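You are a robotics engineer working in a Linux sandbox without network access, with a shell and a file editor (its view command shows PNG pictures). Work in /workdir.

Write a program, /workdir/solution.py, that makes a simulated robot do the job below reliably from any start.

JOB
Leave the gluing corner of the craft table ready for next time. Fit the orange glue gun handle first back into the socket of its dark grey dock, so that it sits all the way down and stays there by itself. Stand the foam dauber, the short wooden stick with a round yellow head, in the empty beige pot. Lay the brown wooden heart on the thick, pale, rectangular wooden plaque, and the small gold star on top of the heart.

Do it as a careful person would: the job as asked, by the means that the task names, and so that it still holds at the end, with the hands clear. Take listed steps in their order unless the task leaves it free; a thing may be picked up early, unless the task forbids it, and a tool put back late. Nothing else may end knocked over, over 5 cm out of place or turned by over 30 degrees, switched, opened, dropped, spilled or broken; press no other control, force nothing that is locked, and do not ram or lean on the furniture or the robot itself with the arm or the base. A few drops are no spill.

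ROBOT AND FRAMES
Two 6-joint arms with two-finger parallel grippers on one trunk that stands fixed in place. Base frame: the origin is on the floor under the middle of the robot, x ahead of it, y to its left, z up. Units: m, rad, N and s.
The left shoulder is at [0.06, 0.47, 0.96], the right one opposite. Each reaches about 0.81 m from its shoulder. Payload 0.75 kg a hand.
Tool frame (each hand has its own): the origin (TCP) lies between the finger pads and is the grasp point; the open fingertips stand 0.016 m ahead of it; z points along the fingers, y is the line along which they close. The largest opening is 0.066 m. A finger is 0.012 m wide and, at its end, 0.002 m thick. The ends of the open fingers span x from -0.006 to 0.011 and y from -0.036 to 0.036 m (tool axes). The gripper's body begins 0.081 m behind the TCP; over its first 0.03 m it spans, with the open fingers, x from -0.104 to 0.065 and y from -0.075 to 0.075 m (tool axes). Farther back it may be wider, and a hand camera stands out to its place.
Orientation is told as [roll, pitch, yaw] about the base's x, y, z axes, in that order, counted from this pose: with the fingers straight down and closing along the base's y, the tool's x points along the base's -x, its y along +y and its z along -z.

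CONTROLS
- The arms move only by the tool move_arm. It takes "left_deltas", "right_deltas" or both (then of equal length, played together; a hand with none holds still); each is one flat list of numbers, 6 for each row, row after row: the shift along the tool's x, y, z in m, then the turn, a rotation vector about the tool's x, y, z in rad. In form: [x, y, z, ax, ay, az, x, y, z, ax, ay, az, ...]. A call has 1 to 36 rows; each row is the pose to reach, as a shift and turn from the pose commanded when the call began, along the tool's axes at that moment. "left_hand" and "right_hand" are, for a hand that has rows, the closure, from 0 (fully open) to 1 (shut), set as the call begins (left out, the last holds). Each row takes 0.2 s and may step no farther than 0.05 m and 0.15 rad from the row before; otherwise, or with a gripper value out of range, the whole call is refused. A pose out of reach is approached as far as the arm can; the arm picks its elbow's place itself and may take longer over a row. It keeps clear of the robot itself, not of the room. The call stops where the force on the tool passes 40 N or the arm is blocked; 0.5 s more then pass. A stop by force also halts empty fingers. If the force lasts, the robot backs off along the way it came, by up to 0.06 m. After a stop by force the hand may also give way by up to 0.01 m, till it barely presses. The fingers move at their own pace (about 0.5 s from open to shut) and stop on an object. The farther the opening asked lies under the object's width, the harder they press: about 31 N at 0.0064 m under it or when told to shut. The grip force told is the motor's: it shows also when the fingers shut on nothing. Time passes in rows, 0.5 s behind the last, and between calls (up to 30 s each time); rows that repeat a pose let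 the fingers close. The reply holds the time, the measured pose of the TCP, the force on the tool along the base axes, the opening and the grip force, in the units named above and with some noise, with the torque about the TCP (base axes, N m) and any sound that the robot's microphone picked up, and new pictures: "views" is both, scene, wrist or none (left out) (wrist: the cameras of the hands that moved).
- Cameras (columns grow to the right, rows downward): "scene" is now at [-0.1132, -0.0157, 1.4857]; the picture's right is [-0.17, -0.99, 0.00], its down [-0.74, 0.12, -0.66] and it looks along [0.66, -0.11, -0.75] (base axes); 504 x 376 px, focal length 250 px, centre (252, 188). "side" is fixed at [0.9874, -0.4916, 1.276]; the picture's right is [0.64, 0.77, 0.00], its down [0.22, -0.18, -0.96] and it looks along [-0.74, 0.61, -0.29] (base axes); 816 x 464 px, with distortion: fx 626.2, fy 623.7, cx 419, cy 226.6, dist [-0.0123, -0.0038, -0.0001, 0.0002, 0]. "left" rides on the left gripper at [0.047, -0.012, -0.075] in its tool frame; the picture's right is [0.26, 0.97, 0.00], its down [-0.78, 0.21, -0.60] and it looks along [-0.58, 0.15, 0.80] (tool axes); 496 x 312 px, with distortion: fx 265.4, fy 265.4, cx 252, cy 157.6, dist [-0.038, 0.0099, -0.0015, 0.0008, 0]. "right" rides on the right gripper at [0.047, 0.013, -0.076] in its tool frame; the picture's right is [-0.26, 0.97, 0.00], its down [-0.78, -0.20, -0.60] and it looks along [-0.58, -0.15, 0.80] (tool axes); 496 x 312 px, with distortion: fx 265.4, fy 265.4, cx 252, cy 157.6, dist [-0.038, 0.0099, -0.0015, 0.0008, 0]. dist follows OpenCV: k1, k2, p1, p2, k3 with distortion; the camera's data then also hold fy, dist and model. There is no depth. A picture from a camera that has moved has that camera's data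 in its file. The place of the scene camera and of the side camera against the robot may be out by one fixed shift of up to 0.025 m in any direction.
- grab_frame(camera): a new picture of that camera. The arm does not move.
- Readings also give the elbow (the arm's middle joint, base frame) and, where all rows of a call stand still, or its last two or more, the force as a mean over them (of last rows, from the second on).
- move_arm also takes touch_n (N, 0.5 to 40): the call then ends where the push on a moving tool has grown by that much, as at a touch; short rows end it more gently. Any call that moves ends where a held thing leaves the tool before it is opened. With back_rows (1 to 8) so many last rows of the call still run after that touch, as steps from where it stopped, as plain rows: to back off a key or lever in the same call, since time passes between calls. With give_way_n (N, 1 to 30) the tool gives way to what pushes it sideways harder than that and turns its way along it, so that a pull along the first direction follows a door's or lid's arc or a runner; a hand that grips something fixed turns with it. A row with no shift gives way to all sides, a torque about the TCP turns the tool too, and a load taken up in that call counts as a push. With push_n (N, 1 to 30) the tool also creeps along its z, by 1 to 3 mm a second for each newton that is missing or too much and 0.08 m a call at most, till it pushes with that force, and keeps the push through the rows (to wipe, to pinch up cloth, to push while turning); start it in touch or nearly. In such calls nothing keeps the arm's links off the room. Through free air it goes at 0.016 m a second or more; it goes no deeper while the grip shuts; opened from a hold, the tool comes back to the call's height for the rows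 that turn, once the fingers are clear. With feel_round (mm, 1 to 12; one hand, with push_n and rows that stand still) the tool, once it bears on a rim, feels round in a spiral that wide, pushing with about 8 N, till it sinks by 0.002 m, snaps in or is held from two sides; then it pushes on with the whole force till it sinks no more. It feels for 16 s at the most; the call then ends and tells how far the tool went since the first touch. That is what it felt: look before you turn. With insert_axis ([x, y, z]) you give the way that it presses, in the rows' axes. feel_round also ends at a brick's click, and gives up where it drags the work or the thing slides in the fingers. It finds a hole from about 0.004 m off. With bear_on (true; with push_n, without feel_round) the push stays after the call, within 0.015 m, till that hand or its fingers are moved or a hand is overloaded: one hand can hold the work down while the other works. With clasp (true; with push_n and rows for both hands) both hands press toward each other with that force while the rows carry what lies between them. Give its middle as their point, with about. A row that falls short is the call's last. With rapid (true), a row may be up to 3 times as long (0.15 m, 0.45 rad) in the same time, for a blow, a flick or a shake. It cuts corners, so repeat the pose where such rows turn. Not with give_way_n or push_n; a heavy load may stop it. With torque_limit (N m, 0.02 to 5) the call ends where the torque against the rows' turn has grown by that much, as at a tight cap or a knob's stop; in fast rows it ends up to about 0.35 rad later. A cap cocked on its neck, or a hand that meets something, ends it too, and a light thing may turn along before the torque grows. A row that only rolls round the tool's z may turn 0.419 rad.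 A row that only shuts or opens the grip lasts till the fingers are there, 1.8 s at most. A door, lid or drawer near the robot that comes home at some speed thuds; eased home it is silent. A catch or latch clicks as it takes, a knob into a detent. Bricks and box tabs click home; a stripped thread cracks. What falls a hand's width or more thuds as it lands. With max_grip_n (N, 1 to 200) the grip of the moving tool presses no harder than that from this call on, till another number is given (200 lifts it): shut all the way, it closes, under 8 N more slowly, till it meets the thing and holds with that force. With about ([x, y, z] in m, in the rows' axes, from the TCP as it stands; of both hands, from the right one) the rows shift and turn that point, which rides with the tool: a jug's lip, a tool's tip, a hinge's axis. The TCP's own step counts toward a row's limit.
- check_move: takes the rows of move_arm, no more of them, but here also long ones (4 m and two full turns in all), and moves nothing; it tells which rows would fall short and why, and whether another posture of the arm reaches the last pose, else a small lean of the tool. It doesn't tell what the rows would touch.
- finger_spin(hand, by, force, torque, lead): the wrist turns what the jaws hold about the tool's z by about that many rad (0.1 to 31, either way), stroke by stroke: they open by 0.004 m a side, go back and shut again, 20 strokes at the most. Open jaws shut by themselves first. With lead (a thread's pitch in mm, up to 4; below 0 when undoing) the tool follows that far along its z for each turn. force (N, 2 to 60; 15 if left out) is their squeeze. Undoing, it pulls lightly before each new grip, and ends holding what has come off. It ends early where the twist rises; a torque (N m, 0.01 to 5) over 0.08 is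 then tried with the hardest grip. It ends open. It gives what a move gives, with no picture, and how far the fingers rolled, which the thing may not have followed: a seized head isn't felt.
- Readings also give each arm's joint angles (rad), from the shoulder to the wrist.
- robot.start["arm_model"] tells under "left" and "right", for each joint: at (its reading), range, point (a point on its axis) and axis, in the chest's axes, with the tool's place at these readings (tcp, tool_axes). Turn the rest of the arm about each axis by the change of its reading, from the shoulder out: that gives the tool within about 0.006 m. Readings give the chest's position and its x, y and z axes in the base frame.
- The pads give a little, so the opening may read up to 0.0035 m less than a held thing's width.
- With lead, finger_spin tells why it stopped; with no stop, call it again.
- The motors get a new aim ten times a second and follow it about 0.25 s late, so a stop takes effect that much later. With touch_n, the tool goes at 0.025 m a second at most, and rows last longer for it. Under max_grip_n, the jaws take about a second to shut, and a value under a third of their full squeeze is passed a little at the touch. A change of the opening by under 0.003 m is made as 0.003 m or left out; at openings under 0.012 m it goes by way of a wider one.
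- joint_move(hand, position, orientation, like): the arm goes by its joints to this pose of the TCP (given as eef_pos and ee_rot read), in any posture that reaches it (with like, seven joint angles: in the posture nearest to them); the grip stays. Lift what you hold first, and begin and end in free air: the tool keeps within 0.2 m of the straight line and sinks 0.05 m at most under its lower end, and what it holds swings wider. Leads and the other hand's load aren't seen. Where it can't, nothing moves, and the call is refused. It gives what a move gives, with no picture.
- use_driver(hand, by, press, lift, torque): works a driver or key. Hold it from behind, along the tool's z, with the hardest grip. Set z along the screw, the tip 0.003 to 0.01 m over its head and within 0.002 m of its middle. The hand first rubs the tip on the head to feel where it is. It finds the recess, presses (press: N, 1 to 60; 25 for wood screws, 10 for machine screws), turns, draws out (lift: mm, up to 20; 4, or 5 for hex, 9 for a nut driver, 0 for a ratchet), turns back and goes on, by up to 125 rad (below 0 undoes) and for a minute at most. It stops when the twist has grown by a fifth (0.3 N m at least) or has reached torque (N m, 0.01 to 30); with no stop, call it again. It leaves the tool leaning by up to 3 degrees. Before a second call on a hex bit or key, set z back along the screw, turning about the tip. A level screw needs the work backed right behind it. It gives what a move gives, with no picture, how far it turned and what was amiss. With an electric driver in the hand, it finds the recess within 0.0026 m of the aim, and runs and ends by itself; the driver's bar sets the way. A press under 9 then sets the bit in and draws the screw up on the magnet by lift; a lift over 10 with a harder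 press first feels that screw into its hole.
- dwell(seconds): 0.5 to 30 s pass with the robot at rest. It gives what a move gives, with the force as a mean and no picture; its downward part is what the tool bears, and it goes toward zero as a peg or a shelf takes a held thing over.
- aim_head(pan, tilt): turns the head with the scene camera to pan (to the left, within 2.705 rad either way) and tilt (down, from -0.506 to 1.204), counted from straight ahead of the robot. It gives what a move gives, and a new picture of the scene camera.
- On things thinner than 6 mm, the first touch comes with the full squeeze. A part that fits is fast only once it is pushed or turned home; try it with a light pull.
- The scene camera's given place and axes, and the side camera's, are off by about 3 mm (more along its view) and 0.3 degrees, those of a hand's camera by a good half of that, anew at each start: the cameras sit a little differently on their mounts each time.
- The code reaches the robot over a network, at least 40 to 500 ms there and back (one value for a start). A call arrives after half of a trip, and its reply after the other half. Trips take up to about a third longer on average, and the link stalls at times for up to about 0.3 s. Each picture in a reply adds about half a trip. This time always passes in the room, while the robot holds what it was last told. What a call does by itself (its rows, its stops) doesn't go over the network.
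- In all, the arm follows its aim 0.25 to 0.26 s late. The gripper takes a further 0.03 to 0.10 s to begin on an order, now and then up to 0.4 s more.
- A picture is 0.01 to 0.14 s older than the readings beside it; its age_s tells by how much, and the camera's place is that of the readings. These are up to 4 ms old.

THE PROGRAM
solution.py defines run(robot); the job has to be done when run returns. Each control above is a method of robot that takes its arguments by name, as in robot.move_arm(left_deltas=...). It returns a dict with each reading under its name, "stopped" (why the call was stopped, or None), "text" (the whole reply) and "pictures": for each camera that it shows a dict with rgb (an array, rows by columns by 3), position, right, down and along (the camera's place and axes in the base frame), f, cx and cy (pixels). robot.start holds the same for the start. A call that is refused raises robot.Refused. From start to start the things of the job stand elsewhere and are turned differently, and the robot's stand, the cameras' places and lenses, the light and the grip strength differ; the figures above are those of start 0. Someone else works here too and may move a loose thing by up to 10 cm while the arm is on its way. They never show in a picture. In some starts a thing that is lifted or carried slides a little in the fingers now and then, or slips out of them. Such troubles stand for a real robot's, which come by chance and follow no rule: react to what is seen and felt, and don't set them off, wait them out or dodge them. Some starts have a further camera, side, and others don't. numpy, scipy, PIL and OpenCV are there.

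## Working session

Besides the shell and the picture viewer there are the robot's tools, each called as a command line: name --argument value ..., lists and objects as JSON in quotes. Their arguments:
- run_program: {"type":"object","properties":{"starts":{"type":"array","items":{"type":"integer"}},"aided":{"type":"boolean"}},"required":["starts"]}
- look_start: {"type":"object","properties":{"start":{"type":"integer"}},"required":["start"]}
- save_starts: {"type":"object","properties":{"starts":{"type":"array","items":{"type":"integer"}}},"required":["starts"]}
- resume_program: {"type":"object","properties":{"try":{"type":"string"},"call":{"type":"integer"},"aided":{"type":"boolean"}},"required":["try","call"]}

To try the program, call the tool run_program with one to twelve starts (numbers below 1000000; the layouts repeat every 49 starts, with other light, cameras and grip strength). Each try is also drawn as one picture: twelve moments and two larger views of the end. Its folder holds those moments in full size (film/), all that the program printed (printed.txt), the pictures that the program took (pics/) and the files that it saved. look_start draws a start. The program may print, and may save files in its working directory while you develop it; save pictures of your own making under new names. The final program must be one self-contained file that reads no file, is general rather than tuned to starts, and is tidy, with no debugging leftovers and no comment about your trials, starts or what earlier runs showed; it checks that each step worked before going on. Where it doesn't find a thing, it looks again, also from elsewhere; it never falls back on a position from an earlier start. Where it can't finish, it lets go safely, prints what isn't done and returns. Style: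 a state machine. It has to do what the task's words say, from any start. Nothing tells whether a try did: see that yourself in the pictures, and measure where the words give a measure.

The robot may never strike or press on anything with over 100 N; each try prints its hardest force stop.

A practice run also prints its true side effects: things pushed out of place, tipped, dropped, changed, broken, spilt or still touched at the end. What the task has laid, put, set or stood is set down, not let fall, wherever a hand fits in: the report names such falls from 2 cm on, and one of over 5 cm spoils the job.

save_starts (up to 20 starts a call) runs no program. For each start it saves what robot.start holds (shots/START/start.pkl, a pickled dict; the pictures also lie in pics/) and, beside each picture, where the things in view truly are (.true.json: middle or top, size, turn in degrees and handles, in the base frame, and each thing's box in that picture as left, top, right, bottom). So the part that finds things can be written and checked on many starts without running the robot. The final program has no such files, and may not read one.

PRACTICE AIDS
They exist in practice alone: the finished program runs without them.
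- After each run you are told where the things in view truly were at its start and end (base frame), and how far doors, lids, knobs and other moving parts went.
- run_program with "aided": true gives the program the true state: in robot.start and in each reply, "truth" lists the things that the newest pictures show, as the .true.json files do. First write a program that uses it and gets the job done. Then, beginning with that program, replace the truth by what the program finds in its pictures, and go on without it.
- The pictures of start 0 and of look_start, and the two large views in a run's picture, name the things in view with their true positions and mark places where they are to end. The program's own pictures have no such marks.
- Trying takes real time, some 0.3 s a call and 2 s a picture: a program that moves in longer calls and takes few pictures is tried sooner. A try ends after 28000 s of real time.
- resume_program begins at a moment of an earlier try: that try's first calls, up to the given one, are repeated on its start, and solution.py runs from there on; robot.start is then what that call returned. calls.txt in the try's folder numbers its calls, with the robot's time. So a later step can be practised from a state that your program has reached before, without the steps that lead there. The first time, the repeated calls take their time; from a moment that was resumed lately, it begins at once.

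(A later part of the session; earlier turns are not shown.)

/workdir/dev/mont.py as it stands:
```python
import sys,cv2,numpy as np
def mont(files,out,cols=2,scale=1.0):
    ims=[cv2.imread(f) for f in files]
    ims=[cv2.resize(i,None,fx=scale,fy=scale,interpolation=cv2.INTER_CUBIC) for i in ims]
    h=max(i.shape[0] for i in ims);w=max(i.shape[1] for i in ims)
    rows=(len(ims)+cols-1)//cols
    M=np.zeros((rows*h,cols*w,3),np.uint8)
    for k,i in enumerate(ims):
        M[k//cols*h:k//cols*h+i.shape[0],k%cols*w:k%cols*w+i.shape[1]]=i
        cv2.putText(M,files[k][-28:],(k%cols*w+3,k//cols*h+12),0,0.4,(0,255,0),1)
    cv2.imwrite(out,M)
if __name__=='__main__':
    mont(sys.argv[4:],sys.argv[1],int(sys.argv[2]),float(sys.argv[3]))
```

View /workdir/pics/m1.png

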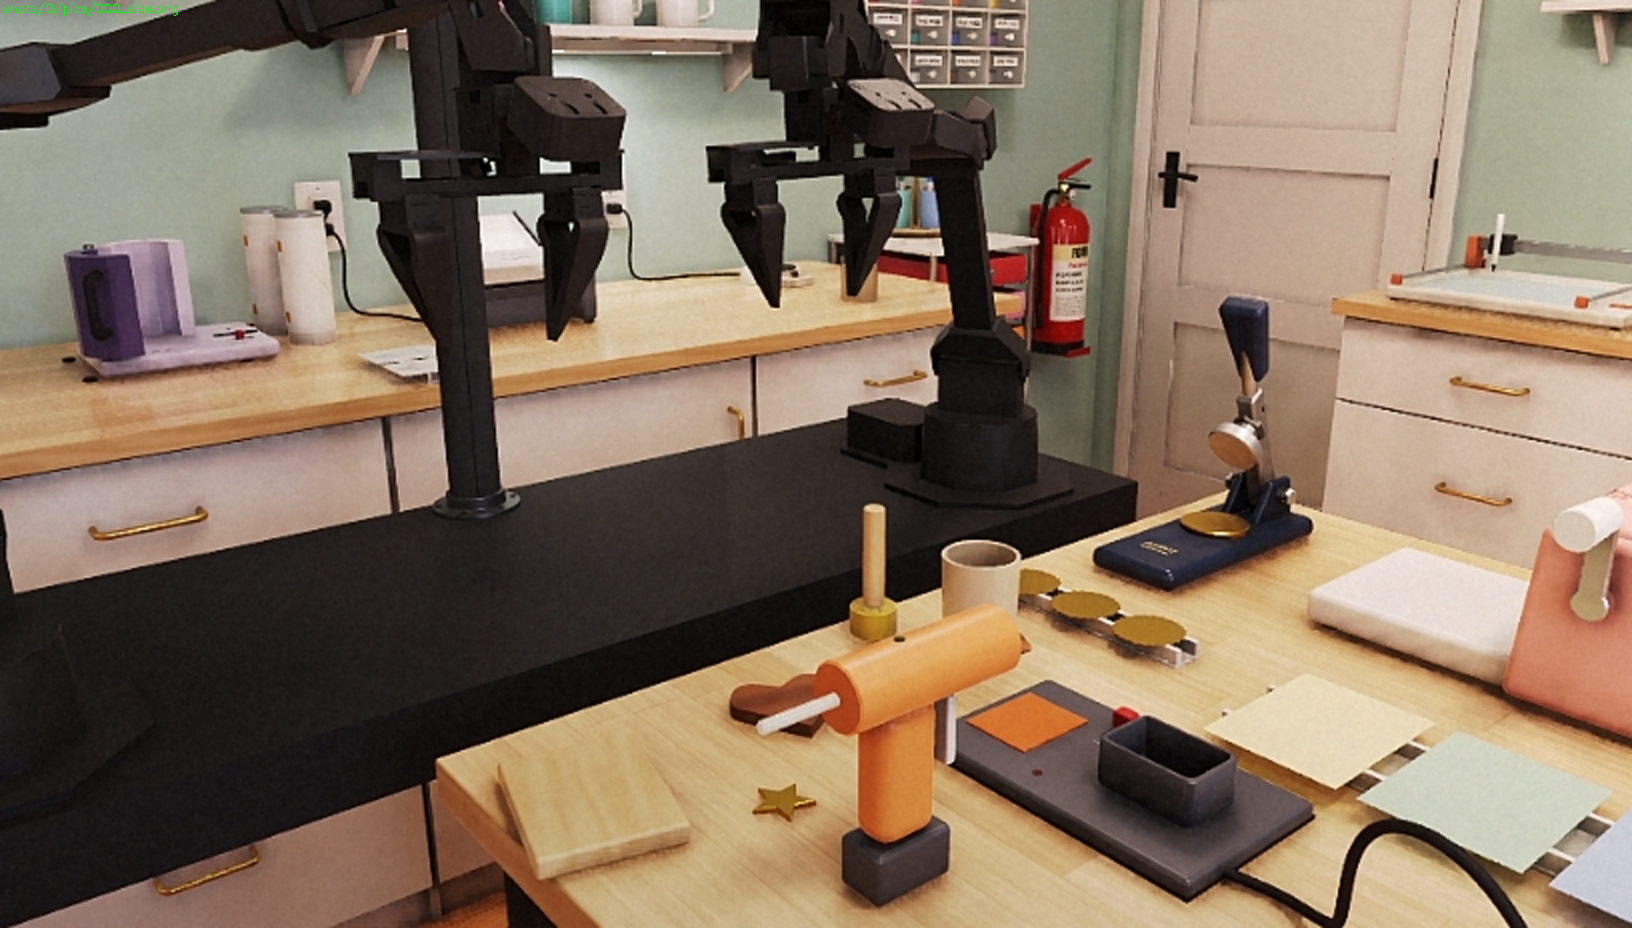

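View /workdir/pics/m2.png

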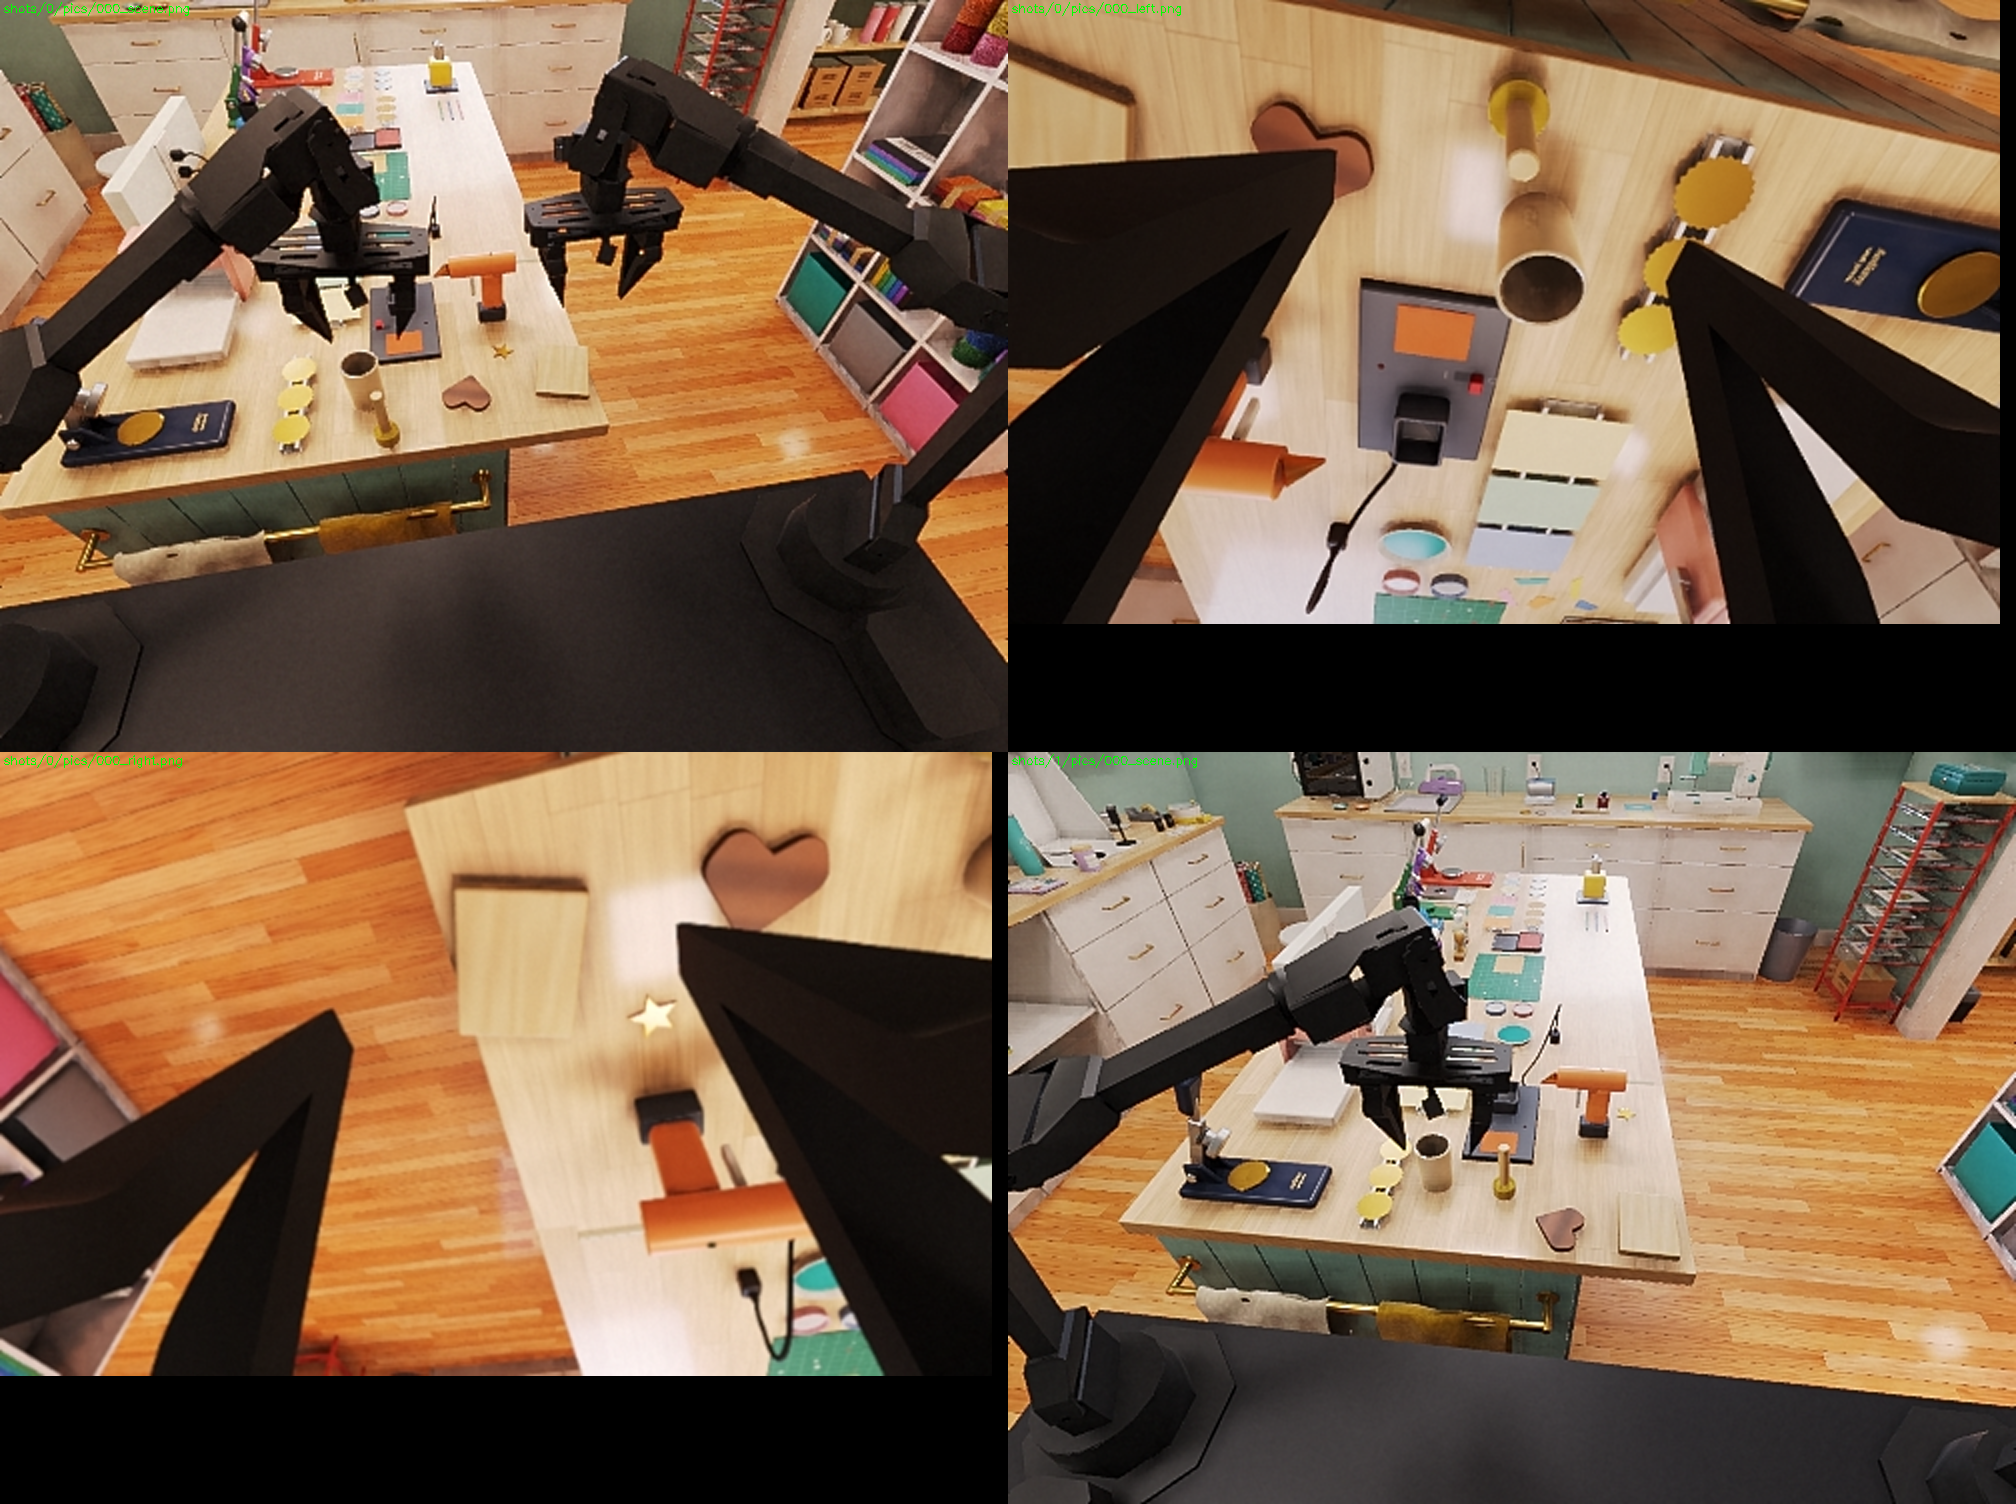

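```bash
cd /workdir; python3 dev/mont.py pics/m1.png 4 1 $(for s in 2 3 4 5 6 10 11 12 13 18 22 26 27 30 36 37; do echo shots/$s/pics/000_scene.png; done)
python3 dev/mont.py pics/m2.png 2 1.2 $(for s in 1 3 5 12 22 27; do echo shots/$s/pics/000_side.png; done); python3 -c "
import pickle,glob
for s in range(40):
    d=pickle.load(open(f'shots/{s}/start.pkl','rb'))
    P=d['pictures']
    print(s,[(c,P[c]['rgb'].shape[:2],P[c]['f'],'dist' in P[c]) for c in P], P['scene']['position'], P['side']['position'] if 'side' in P else None)
"
```

```text
0 [('scene', (376, 504), 249.6, False), ('right', (312, 496), 265.4, True), ('left', (312, 496), 265.4, True), ('side', (464, 816), 626.2, True)] [-0.1132 -0.0157  1.4857] [ 0.9874 -0.4916  1.276 ]
1 [('scene', (376, 504), 257.9, False), ('right', (312, 496), 265.4, True), ('left', (312, 496), 265.4, True), ('side', (464, 816), 488.2, True)] [-0.1064  0.0106  1.4949] [0.877  0.5153 1.2229]
2 [('scene', (376, 504), 207.1, False), ('right', (312, 496), 265.4, True), ('left', (312, 496), 265.4, True), ('side', (464, 816), 617.8, True)] [-0.1086  0.0047  1.4906] [ 0.7928 -0.6147  1.2978]
3 [('scene', (376, 504), 208.1, False), ('right', (312, 496), 265.4, True), ('left', (312, 496), 265.4, True), ('side', (464, 816), 626.2, True)] [-0.1052  0.012   1.4972] [0.4161 0.6511 1.2909]
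4 [('scene', (376, 504), 242.5, False), ('right', (312, 496), 265.4, True), ('left', (312, 496), 265.4, True), ('side', (464, 816), 626.2, True)] [-0.1061  0.023   1.4989] [1.0751 0.8754 1.3809]
5 [('scene', (376, 504), 218.7, False), ('right', (312, 496), 265.4, True), ('left', (312, 496), 265.4, True), ('side', (464, 816), 626.2, True)] [-0.1006 -0.0029  1.5049] [ 1.1393 -0.6683  1.3326]
6 [('scene', (376, 504), 256.9, False), ('right', (312, 496), 265.4, True), ('left', (312, 496), 265.4, True), ('side', (464, 816), 626.2, True)] [-0.114   0.0073  1.4833] [0.2059 0.7276 1.2309]
7 [('scene', (376, 504), 204.3, False), ('right', (312, 496), 265.4, True), ('left', (312, 496), 265.4, True), ('side', (464, 816), 626.2, True)] [-0.0997  0.0088  1.5075] [0.1244 0.7043 1.3338]
8 [('scene', (376, 504), 228.7, False), ('right', (312, 496), 265.4, True), ('left', (312, 496), 265.4, True), ('side', (464, 816), 626.2, True)] [-0.1031  0.0061  1.5001] [0.1787 0.6805 1.1897]
9 [('scene', (376, 504), 236.2, False), ('right', (312, 496), 265.4, True), ('left', (312, 496), 265.4, True), ('side', (464, 816), 626.2, True)] [-0.1082  0.0063  1.4914] [ 1.4162e+00 -3.0000e-04  1.4974e+00]
10 [('scene', (376, 504), 247.5, False), ('right', (312, 496), 265.4, True), ('left', (312, 496), 265.4, True), ('side', (464, 816), 626.2, True)] [-0.1179 -0.0145  1.4795] [ 0.5285 -1.0429  1.4375]
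11 [('scene', (376, 504), 192.8, False), ('right', (312, 496), 265.4, True), ('left', (312, 496), 265.4, True), ('side', (464, 816), 513.8, True)] [-0.1242 -0.0244  1.475 ] [ 0.9758 -0.4543  1.2674]
12 [('scene', (376, 504), 225.5, False), ('right', (312, 496), 265.4, True), ('left', (312, 496), 265.4, True), ('side', (464, 816), 589.9, True)] [-0.1121 -0.0317  1.4931] [ 0.9502 -0.6607  1.2132]
13 [('scene', (376, 504), 206.7, False), ('right', (312, 496), 265.4, True), ('left', (312, 496), 265.4, True), ('side', (464, 816), 626.2, True)] [-0.111  -0.0172  1.4891] [0.4855 0.6663 1.2468]
14 [('scene', (376, 504), 211.6, False), ('right', (312, 496), 265.4, True), ('left', (312, 496), 265.4, True), ('side', (464, 816), 626.2, True)] [-0.1073  0.0021  1.4926] [ 1.3544 -0.9178  1.4425]
15 [('scene', (376, 504), 232.3, False), ('right', (312, 496), 265.4, True), ('left', (312, 496), 265.4, True), ('side', (464, 816), 626.2, True)] [-0.1162 -0.0158  1.4818] [ 1.0997 -0.7224  1.2961]
16 [('scene', (376, 504), 204.3, False), ('right', (312, 496), 265.4, True), ('left', (312, 496), 265.4, True), ('side', (464, 816), 626.2, True)] [-0.1149 -0.0233  1.4855] [ 1.0772 -0.7349  1.3892]
17 [('scene', (376, 504), 249.3, False), ('right', (312, 496), 265.4, True), ('left', (312, 496), 265.4, True), ('side', (464, 816), 626.2, True)] [-0.1015 -0.0054  1.5032] [ 0.998  -0.8494  1.2667]
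18 [('scene', (376, 504), 229.9, False), ('right', (312, 496), 265.4, True), ('left', (312, 496), 265.4, True), ('side', (464, 816), 542.1, True)] [-0.1112  0.0102  1.4874] [ 1.0793 -0.0181  1.3758]
19 [('scene', (376, 504), 244.8, False), ('right', (312, 496), 265.4, True), ('left', (312, 496), 265.4, True), ('side', (464, 816), 626.2, True)] [-0.1064  0.0231  1.4985] [ 1.235  -1.154   1.5398]
20 [('scene', (376, 504), 241.3, False), ('right', (312, 496), 265.4, True), ('left', (312, 496), 265.4, True), ('side', (464, 816), 626.2, True)] [-0.1137 -0.0251  1.4878] [ 1.2026 -0.8147  1.2811]
21 [('scene', (376, 504), 197.1, False), ('right', (312, 496), 265.4, True), ('left', (312, 496), 265.4, True), ('side', (464, 816), 626.2, True)] [-0.1232  0.0173  1.4741] [ 1.1564 -0.7524  1.3809]
22 [('scene', (376, 504), 219.2, False), ('right', (312, 496), 265.4, True), ('left', (312, 496), 265.4, True), ('side', (464, 816), 626.2, True)] [-0.1194  0.0256  1.4807] [ 1.22   -0.7164  1.4227]
23 [('scene', (376, 504), 242.8, False), ('right', (312, 496), 265.4, True), ('left', (312, 496), 265.4, True), ('side', (464, 816), 626.2, True)] [-0.1153 -0.0113  1.482 ] [ 1.1902 -1.1107  1.464 ]
24 [('scene', (376, 504), 237.3, False), ('right', (312, 496), 265.4, True), ('left', (312, 496), 265.4, True), ('side', (464, 816), 626.2, True)] [-0.1151  0.0021  1.4815] [ 1.415  -0.8214  1.3783]
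25 [('scene', (376, 504), 188.8, False), ('right', (312, 496), 265.4, True), ('left', (312, 496), 265.4, True), ('side', (464, 816), 626.2, True)] [-0.1114  0.0124  1.4875] [ 1.2148 -1.0693  1.3632]
26 [('scene', (376, 504), 201.7, False), ('right', (312, 496), 265.4, True), ('left', (312, 496), 265.4, True), ('side', (464, 816), 626.2, True)] [-1.1630e-01 -1.1000e-03  1.4801e+00] [ 1.3312 -0.1577  1.3379]
27 [('scene', (376, 504), 191.2, False), ('right', (312, 496), 265.4, True), ('left', (312, 496), 265.4, True), ('side', (464, 816), 585.1, True)] [-0.1182  0.0354  1.4863] [ 1.0016 -0.281   1.3686]
28 [('scene', (376, 504), 246.7, False), ('right', (312, 496), 265.4, True), ('left', (312, 496), 265.4, True), ('side', (464, 816), 587.7, True)] [-0.1154 -0.0015  1.4812] [ 1.0145 -0.4277  1.3133]
29 [('scene', (376, 504), 203.0, False), ('right', (312, 496), 265.4, True), ('left', (312, 496), 265.4, True), ('side', (464, 816), 626.2, True)] [-0.1133 -0.0095  1.4845] [-0.122   1.0297  1.3635]
30 [('scene', (376, 504), 201.1, False), ('right', (312, 496), 265.4, True), ('left', (312, 496), 265.4, True), ('side', (464, 816), 626.2, True)] [-0.1242 -0.026   1.4755] [ 1.1272 -1.1788  1.4118]
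31 [('scene', (376, 504), 248.4, False), ('right', (312, 496), 265.4, True), ('left', (312, 496), 265.4, True), ('side', (464, 816), 626.2, True)] [-0.1062 -0.0119  1.4955] [ 1.3411 -1.0173  1.3224]
32 [('scene', (376, 504), 246.8, False), ('right', (312, 496), 265.4, True), ('left', (312, 496), 265.4, True), ('side', (464, 816), 626.2, True)] [-0.1197  0.0145  1.4774] [-0.165   0.5106  1.1924]
33 [('scene', (376, 504), 193.5, False), ('right', (312, 496), 265.4, True), ('left', (312, 496), 265.4, True), ('side', (464, 816), 626.2, True)] [-0.1129  0.0017  1.4844] [ 1.2177 -0.9964  1.5293]
34 [('scene', (376, 504), 188.7, False), ('right', (312, 496), 265.4, True), ('left', (312, 496), 265.4, True), ('side', (464, 816), 581.5, True)] [-0.1176  0.0244  1.4824] [ 0.9785 -0.4138  1.348 ]
35 [('scene', (376, 504), 200.8, False), ('right', (312, 496), 265.4, True), ('left', (312, 496), 265.4, True), ('side', (464, 816), 626.2, True)] [-0.1183 -0.0116  1.4784] [ 1.0697 -0.4688  1.2564]
36 [('scene', (376, 504), 222.4, False), ('right', (312, 496), 265.4, True), ('left', (312, 496), 265.4, True), ('side', (464, 816), 533.9, True)] [-0.1141 -0.0072  1.4831] [ 1.0019 -0.5311  1.2828]
37 [('scene', (376, 504), 248.5, False), ('right', (312, 496), 265.4, True), ('left', (312, 496), 265.4, True), ('side', (464, 816), 562.2, True)] [-0.1139 -0.0028  1.4831] [ 0.9538 -0.4372  1.3294]
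38 [('scene', (376, 504), 233.8, False), ('right', (312, 496), 265.4, True), ('left', (312, 496), 265.4, True), ('side', (464, 816), 626.2, True)] [-0.1071 -0.0019  1.4928] [ 1.0491 -0.8686  1.2611]
39 [('scene', (376, 504), 228.9, False), ('right', (312, 496), 265.4, True), ('left', (312, 496), 265.4, True), ('side', (464, 816), 626.2, True)] [-0.1192  0.0174  1.4785] [ 0.9977 -0.8438  1.2128]
```

View /workdir/pics/m1.png

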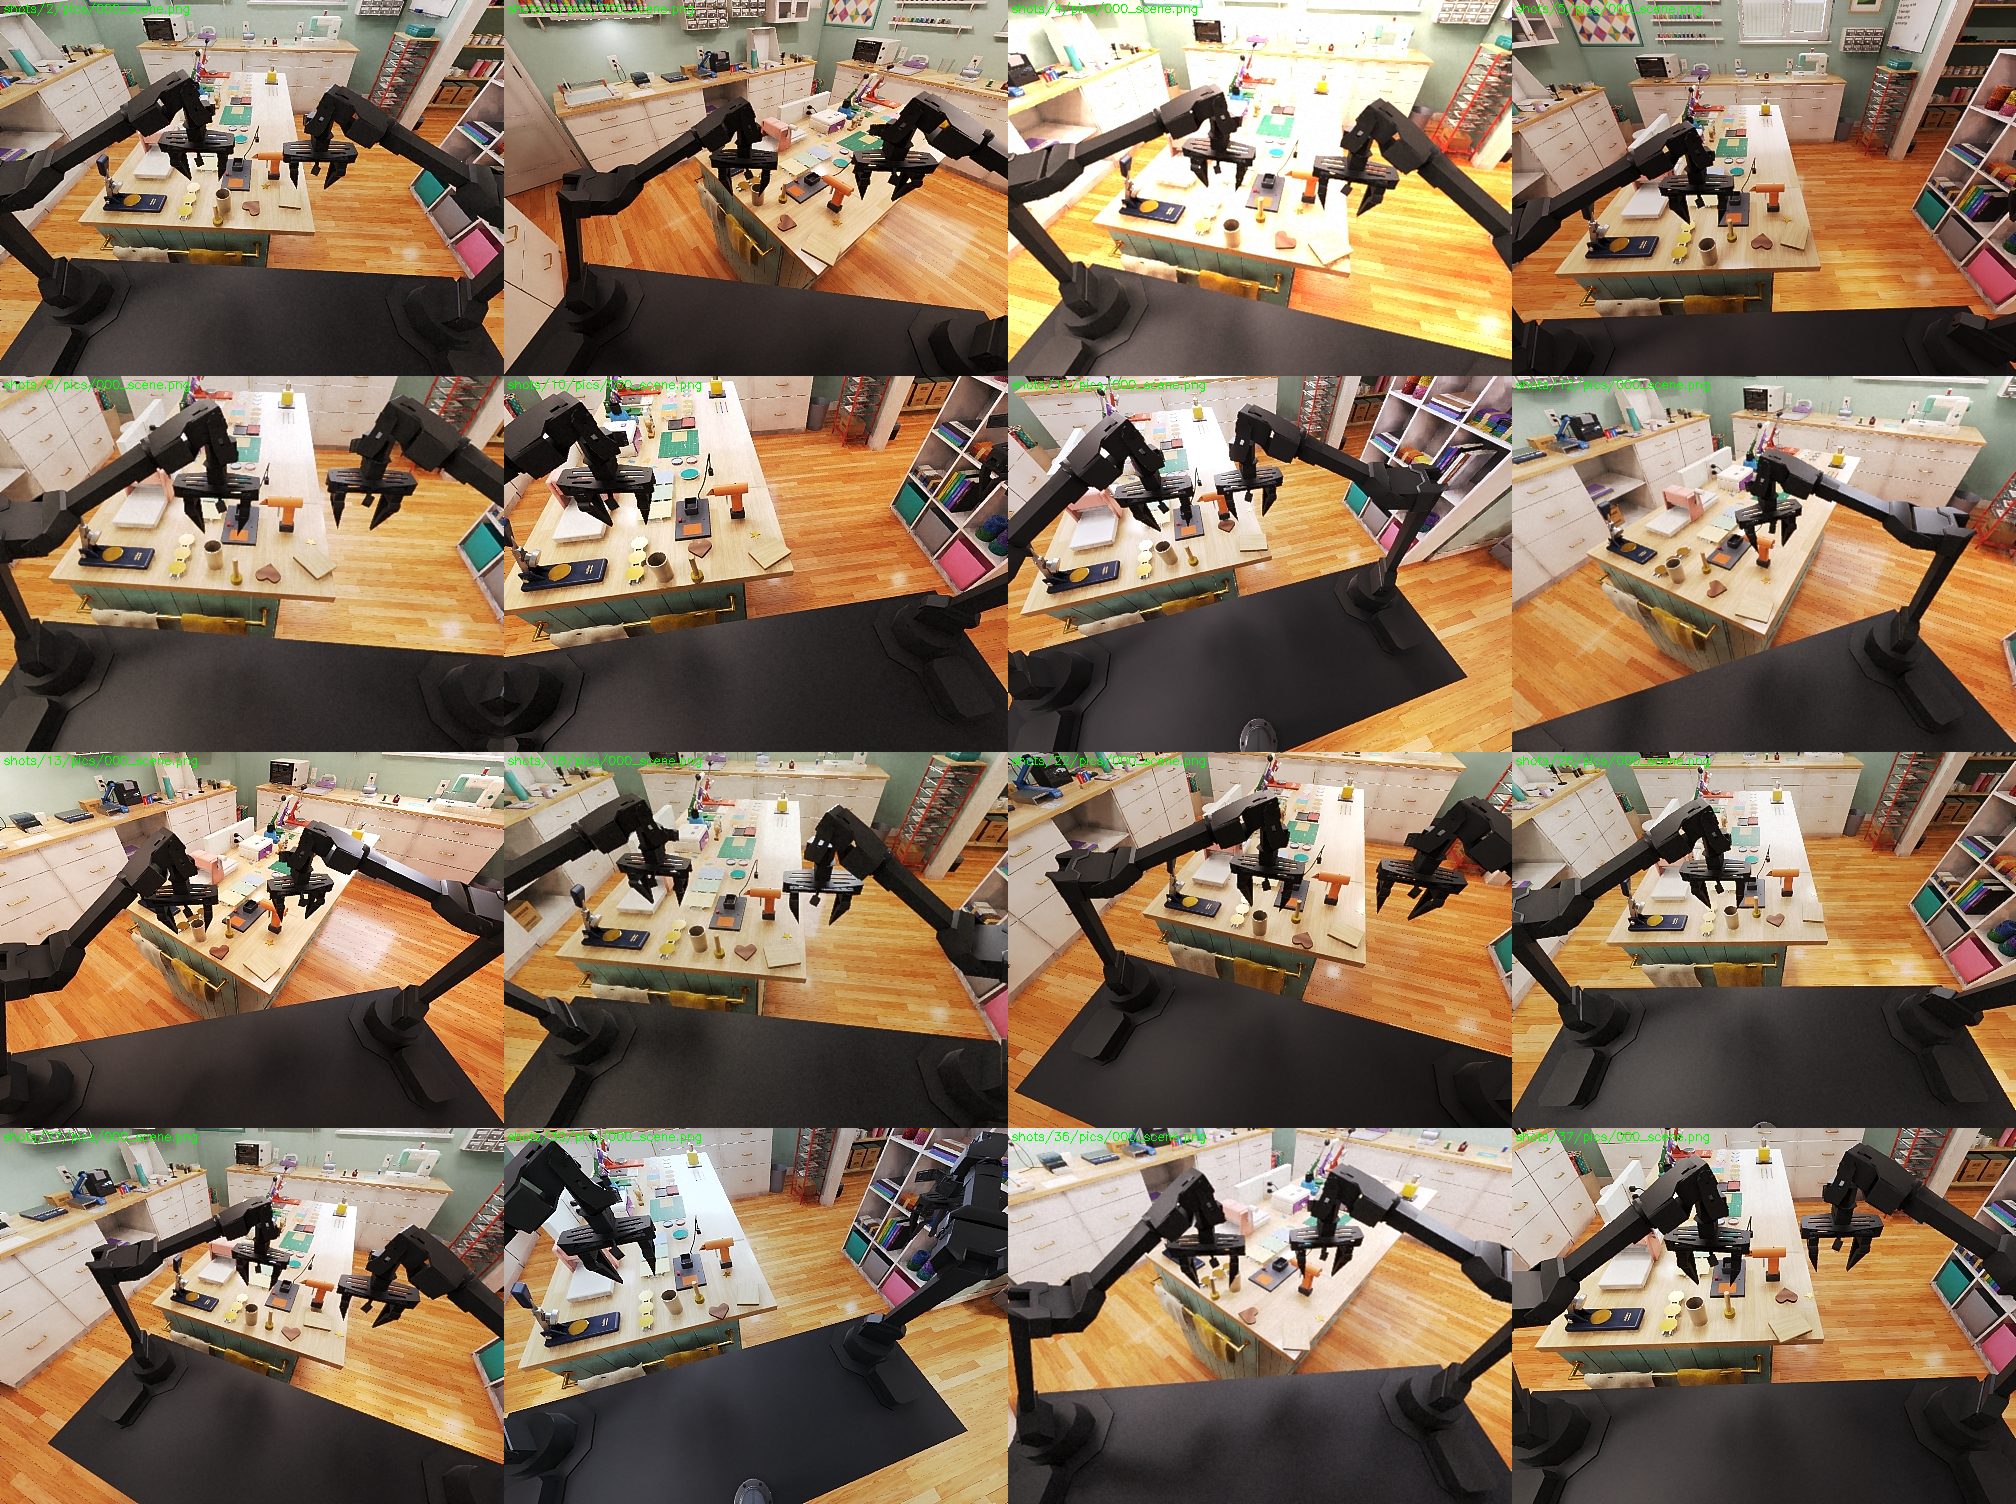

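View /workdir/pics/m2.png

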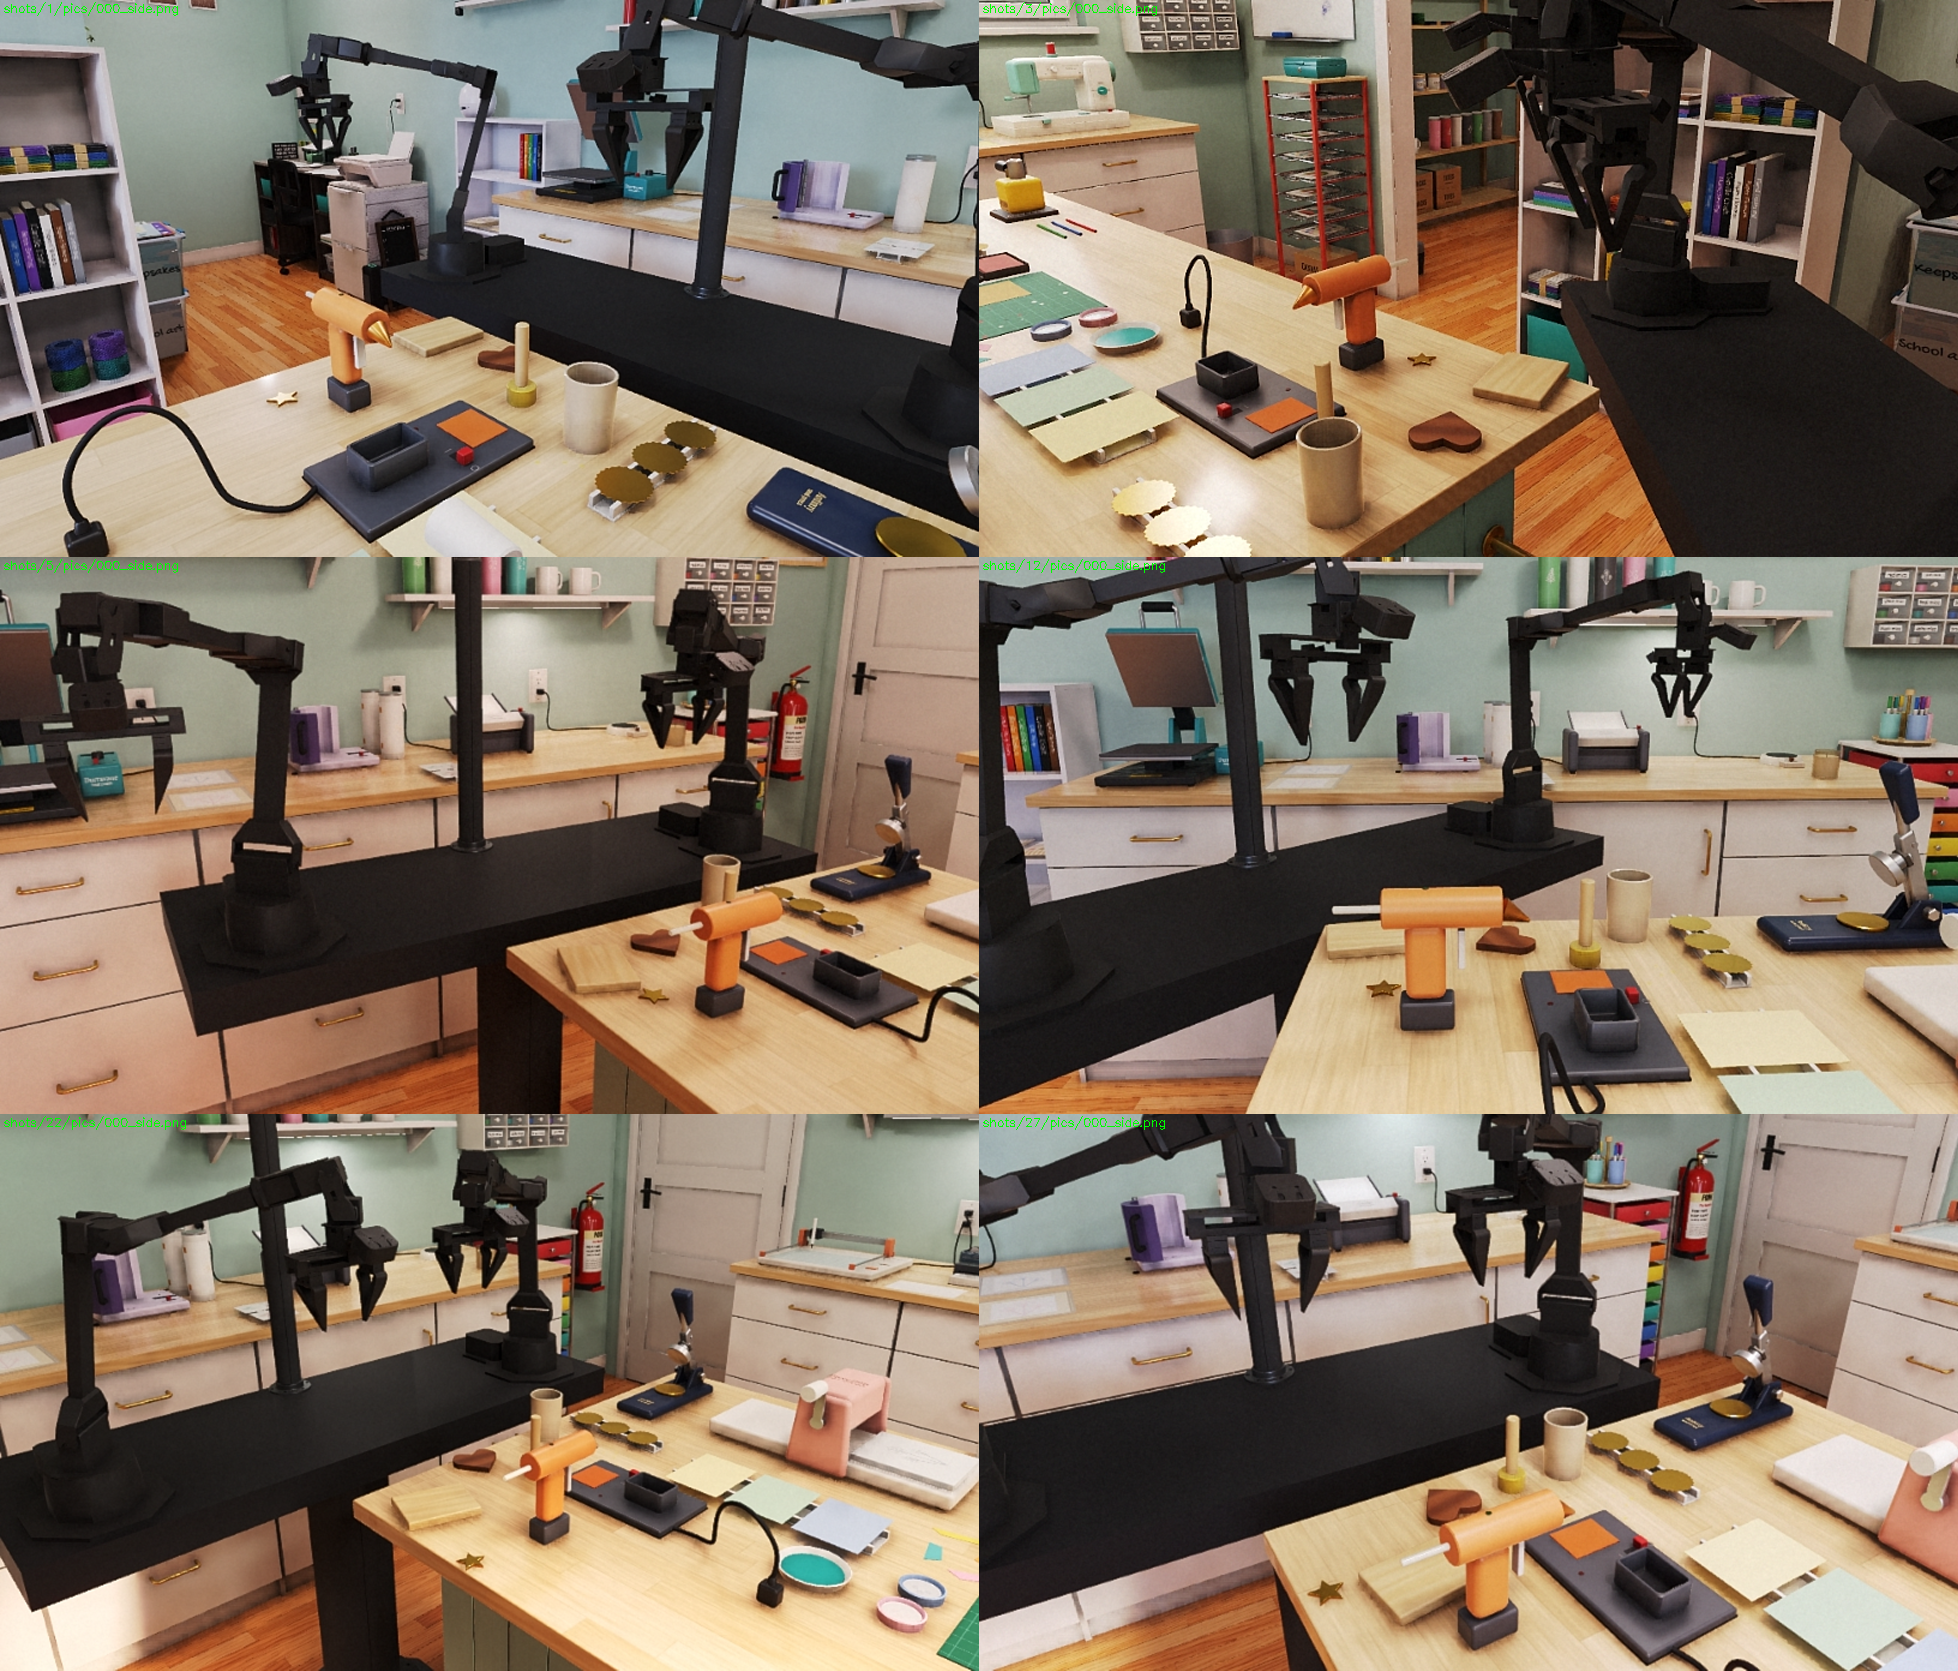

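```bash
cd /workdir; cat > dev/kin.py <<'E'
import numpy as np, pickle
from scipy.spatial.transform import Rotation as Rot
def rv(v): return Rot.from_rotvec(v).as_matrix()
def fk(m,q):
    R=np.eye(3);t=np.zeros(3);pts=[];ax=[]
    for p,a,d in zip(np.array(m['point']),np.array(m['axis']),np.array(q)-m['at']):
        n=np.linalg.norm(a)
        pts.append(R@p+t)
        if n==0: ax.append(a); continue
        ax.append(R@a/n)
        r=rv(a/n*d); t=t+R@(p-r@p); R=R@r
    return R@np.array(m['tcp'])+t, R@np.array(m['tool_axes']).T, np.array(pts), np.array(ax)
if __name__=='__main__':
    np.set_printoptions(precision=4,suppress=True)
    for s in (0,1,12):
        d=pickle.load(open(f'shots/{s}/start.pkl','rb'))
        for h in ('left','right'):
            m=d['arm_model'][h]
            p,R,P,A=fk(m,np.zeros(7))
            print(s,h,p,R.T.ravel());
            if s==0: print(P);print(A)
            p,R,P,A=fk(m,d[h+'_joint angles']); print('   ',p+[0,0,.96]-d[h+'_eef_pos'], d[h+'_joint angles'])
E
python3 dev/kin.py
python3 - <<'E'
import cv2
ims=[]
for s,(x,y,w,h) in [(0,(370,280,310,184)),(12,(280,240,310,184)),(3,(130,200,310,184)),(1,(230,230,310,184))]:
    i=cv2.imread(f'/workdir/shots/{s}/pics/000_side.png')[y:y+h,x:x+w]
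    ims.append(cv2.resize(i,None,fx=3,fy=3,interpolation=cv2.INTER_CUBIC))
import numpy as np
cv2.imwrite('/workdir/pics/m1.png',np.vstack([np.hstack(ims[:2]),np.hstack(ims[2:])]))
E
```

```text
0 left [0.1195 0.47   0.7997] [ 1.     -0.0006  0.0007  0.0007  1.      0.0001 -0.0007 -0.0001  1.    ]
[[ 0.06    0.47   -0.0481]
 [ 0.06    0.47    0.    ]
 [ 0.06    0.47    0.    ]
 [ 0.1195  0.47    0.3   ]
 [ 0.1195  0.47    0.5   ]
 [ 0.1195  0.47    0.6   ]
 [ 0.1195  0.47    0.7047]]
[[ 0.      0.     -1.    ]
 [-0.0001  1.      0.    ]
 [ 0.      0.      0.    ]
 [-0.0001  1.     -0.    ]
 [-0.0001  0.0001 -1.    ]
 [-0.0002  1.      0.    ]
 [-0.0001  0.0001 -1.    ]]
    [-0.     -0.      0.0001] [1.065, 0.466, 0.0, 0.679, 0.0, 2.011, 1.063]
0 right [ 0.1194 -0.47    0.7998] [ 1.      0.0007  0.0007 -0.0007  1.     -0.     -0.0007  0.      1.    ]
[[ 0.06   -0.47   -0.048 ]
 [ 0.06   -0.47    0.    ]
 [ 0.06   -0.47    0.    ]
 [ 0.1195 -0.47    0.3   ]
 [ 0.1195 -0.47    0.5001]
 [ 0.1195 -0.47    0.6   ]
 [ 0.1194 -0.47    0.7048]]
[[ 0.      0.      1.    ]
 [-0.0001  1.      0.    ]
 [ 0.      0.      0.    ]
 [-0.0001  1.      0.    ]
 [ 0.     -0.      1.    ]
 [-0.      1.      0.    ]
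 [ 0.0001  0.      1.    ]]
    [-0.0006  0.0002  0.0002] [0.866, 0.082, 0.0, 1.243, 0.002, 1.824, 0.862]
1 left [0.1194 0.47   0.7998] [ 1.     -0.0009  0.0007  0.0009  1.     -0.     -0.0007  0.      1.    ]
    [ 0.0004  0.0001 -0.0001] [1.04, 0.173, 0.0, 1.124, 0.0, 1.855, 1.038]
1 right [ 0.1194 -0.47    0.7998] [ 1.      0.0007  0.0009 -0.0007  1.     -0.0001 -0.001   0.      1.    ]
    [ 0.0001 -0.0002  0.0001] [-0.738, -0.265, 0.0, 1.651, 0.0, 1.782, -0.737]
12 left [0.1195 0.47   0.7996] [ 1.     -0.0007  0.0007  0.0007  1.      0.     -0.0007  0.0001  1.    ]
    [0.0001 0.     0.0001] [0.0, -0.049, 0.0, 1.417, -0.002, 1.782, -0.005]
12 right [ 0.1196 -0.47    0.7997] [ 1.      0.0009  0.0006 -0.0008  1.     -0.0001 -0.0006  0.0001  1.    ]
    [-0.0003  0.0002 -0.    ] [0.866, 0.093, 0.0, 1.23, 0.002, 1.829, 0.866]
```

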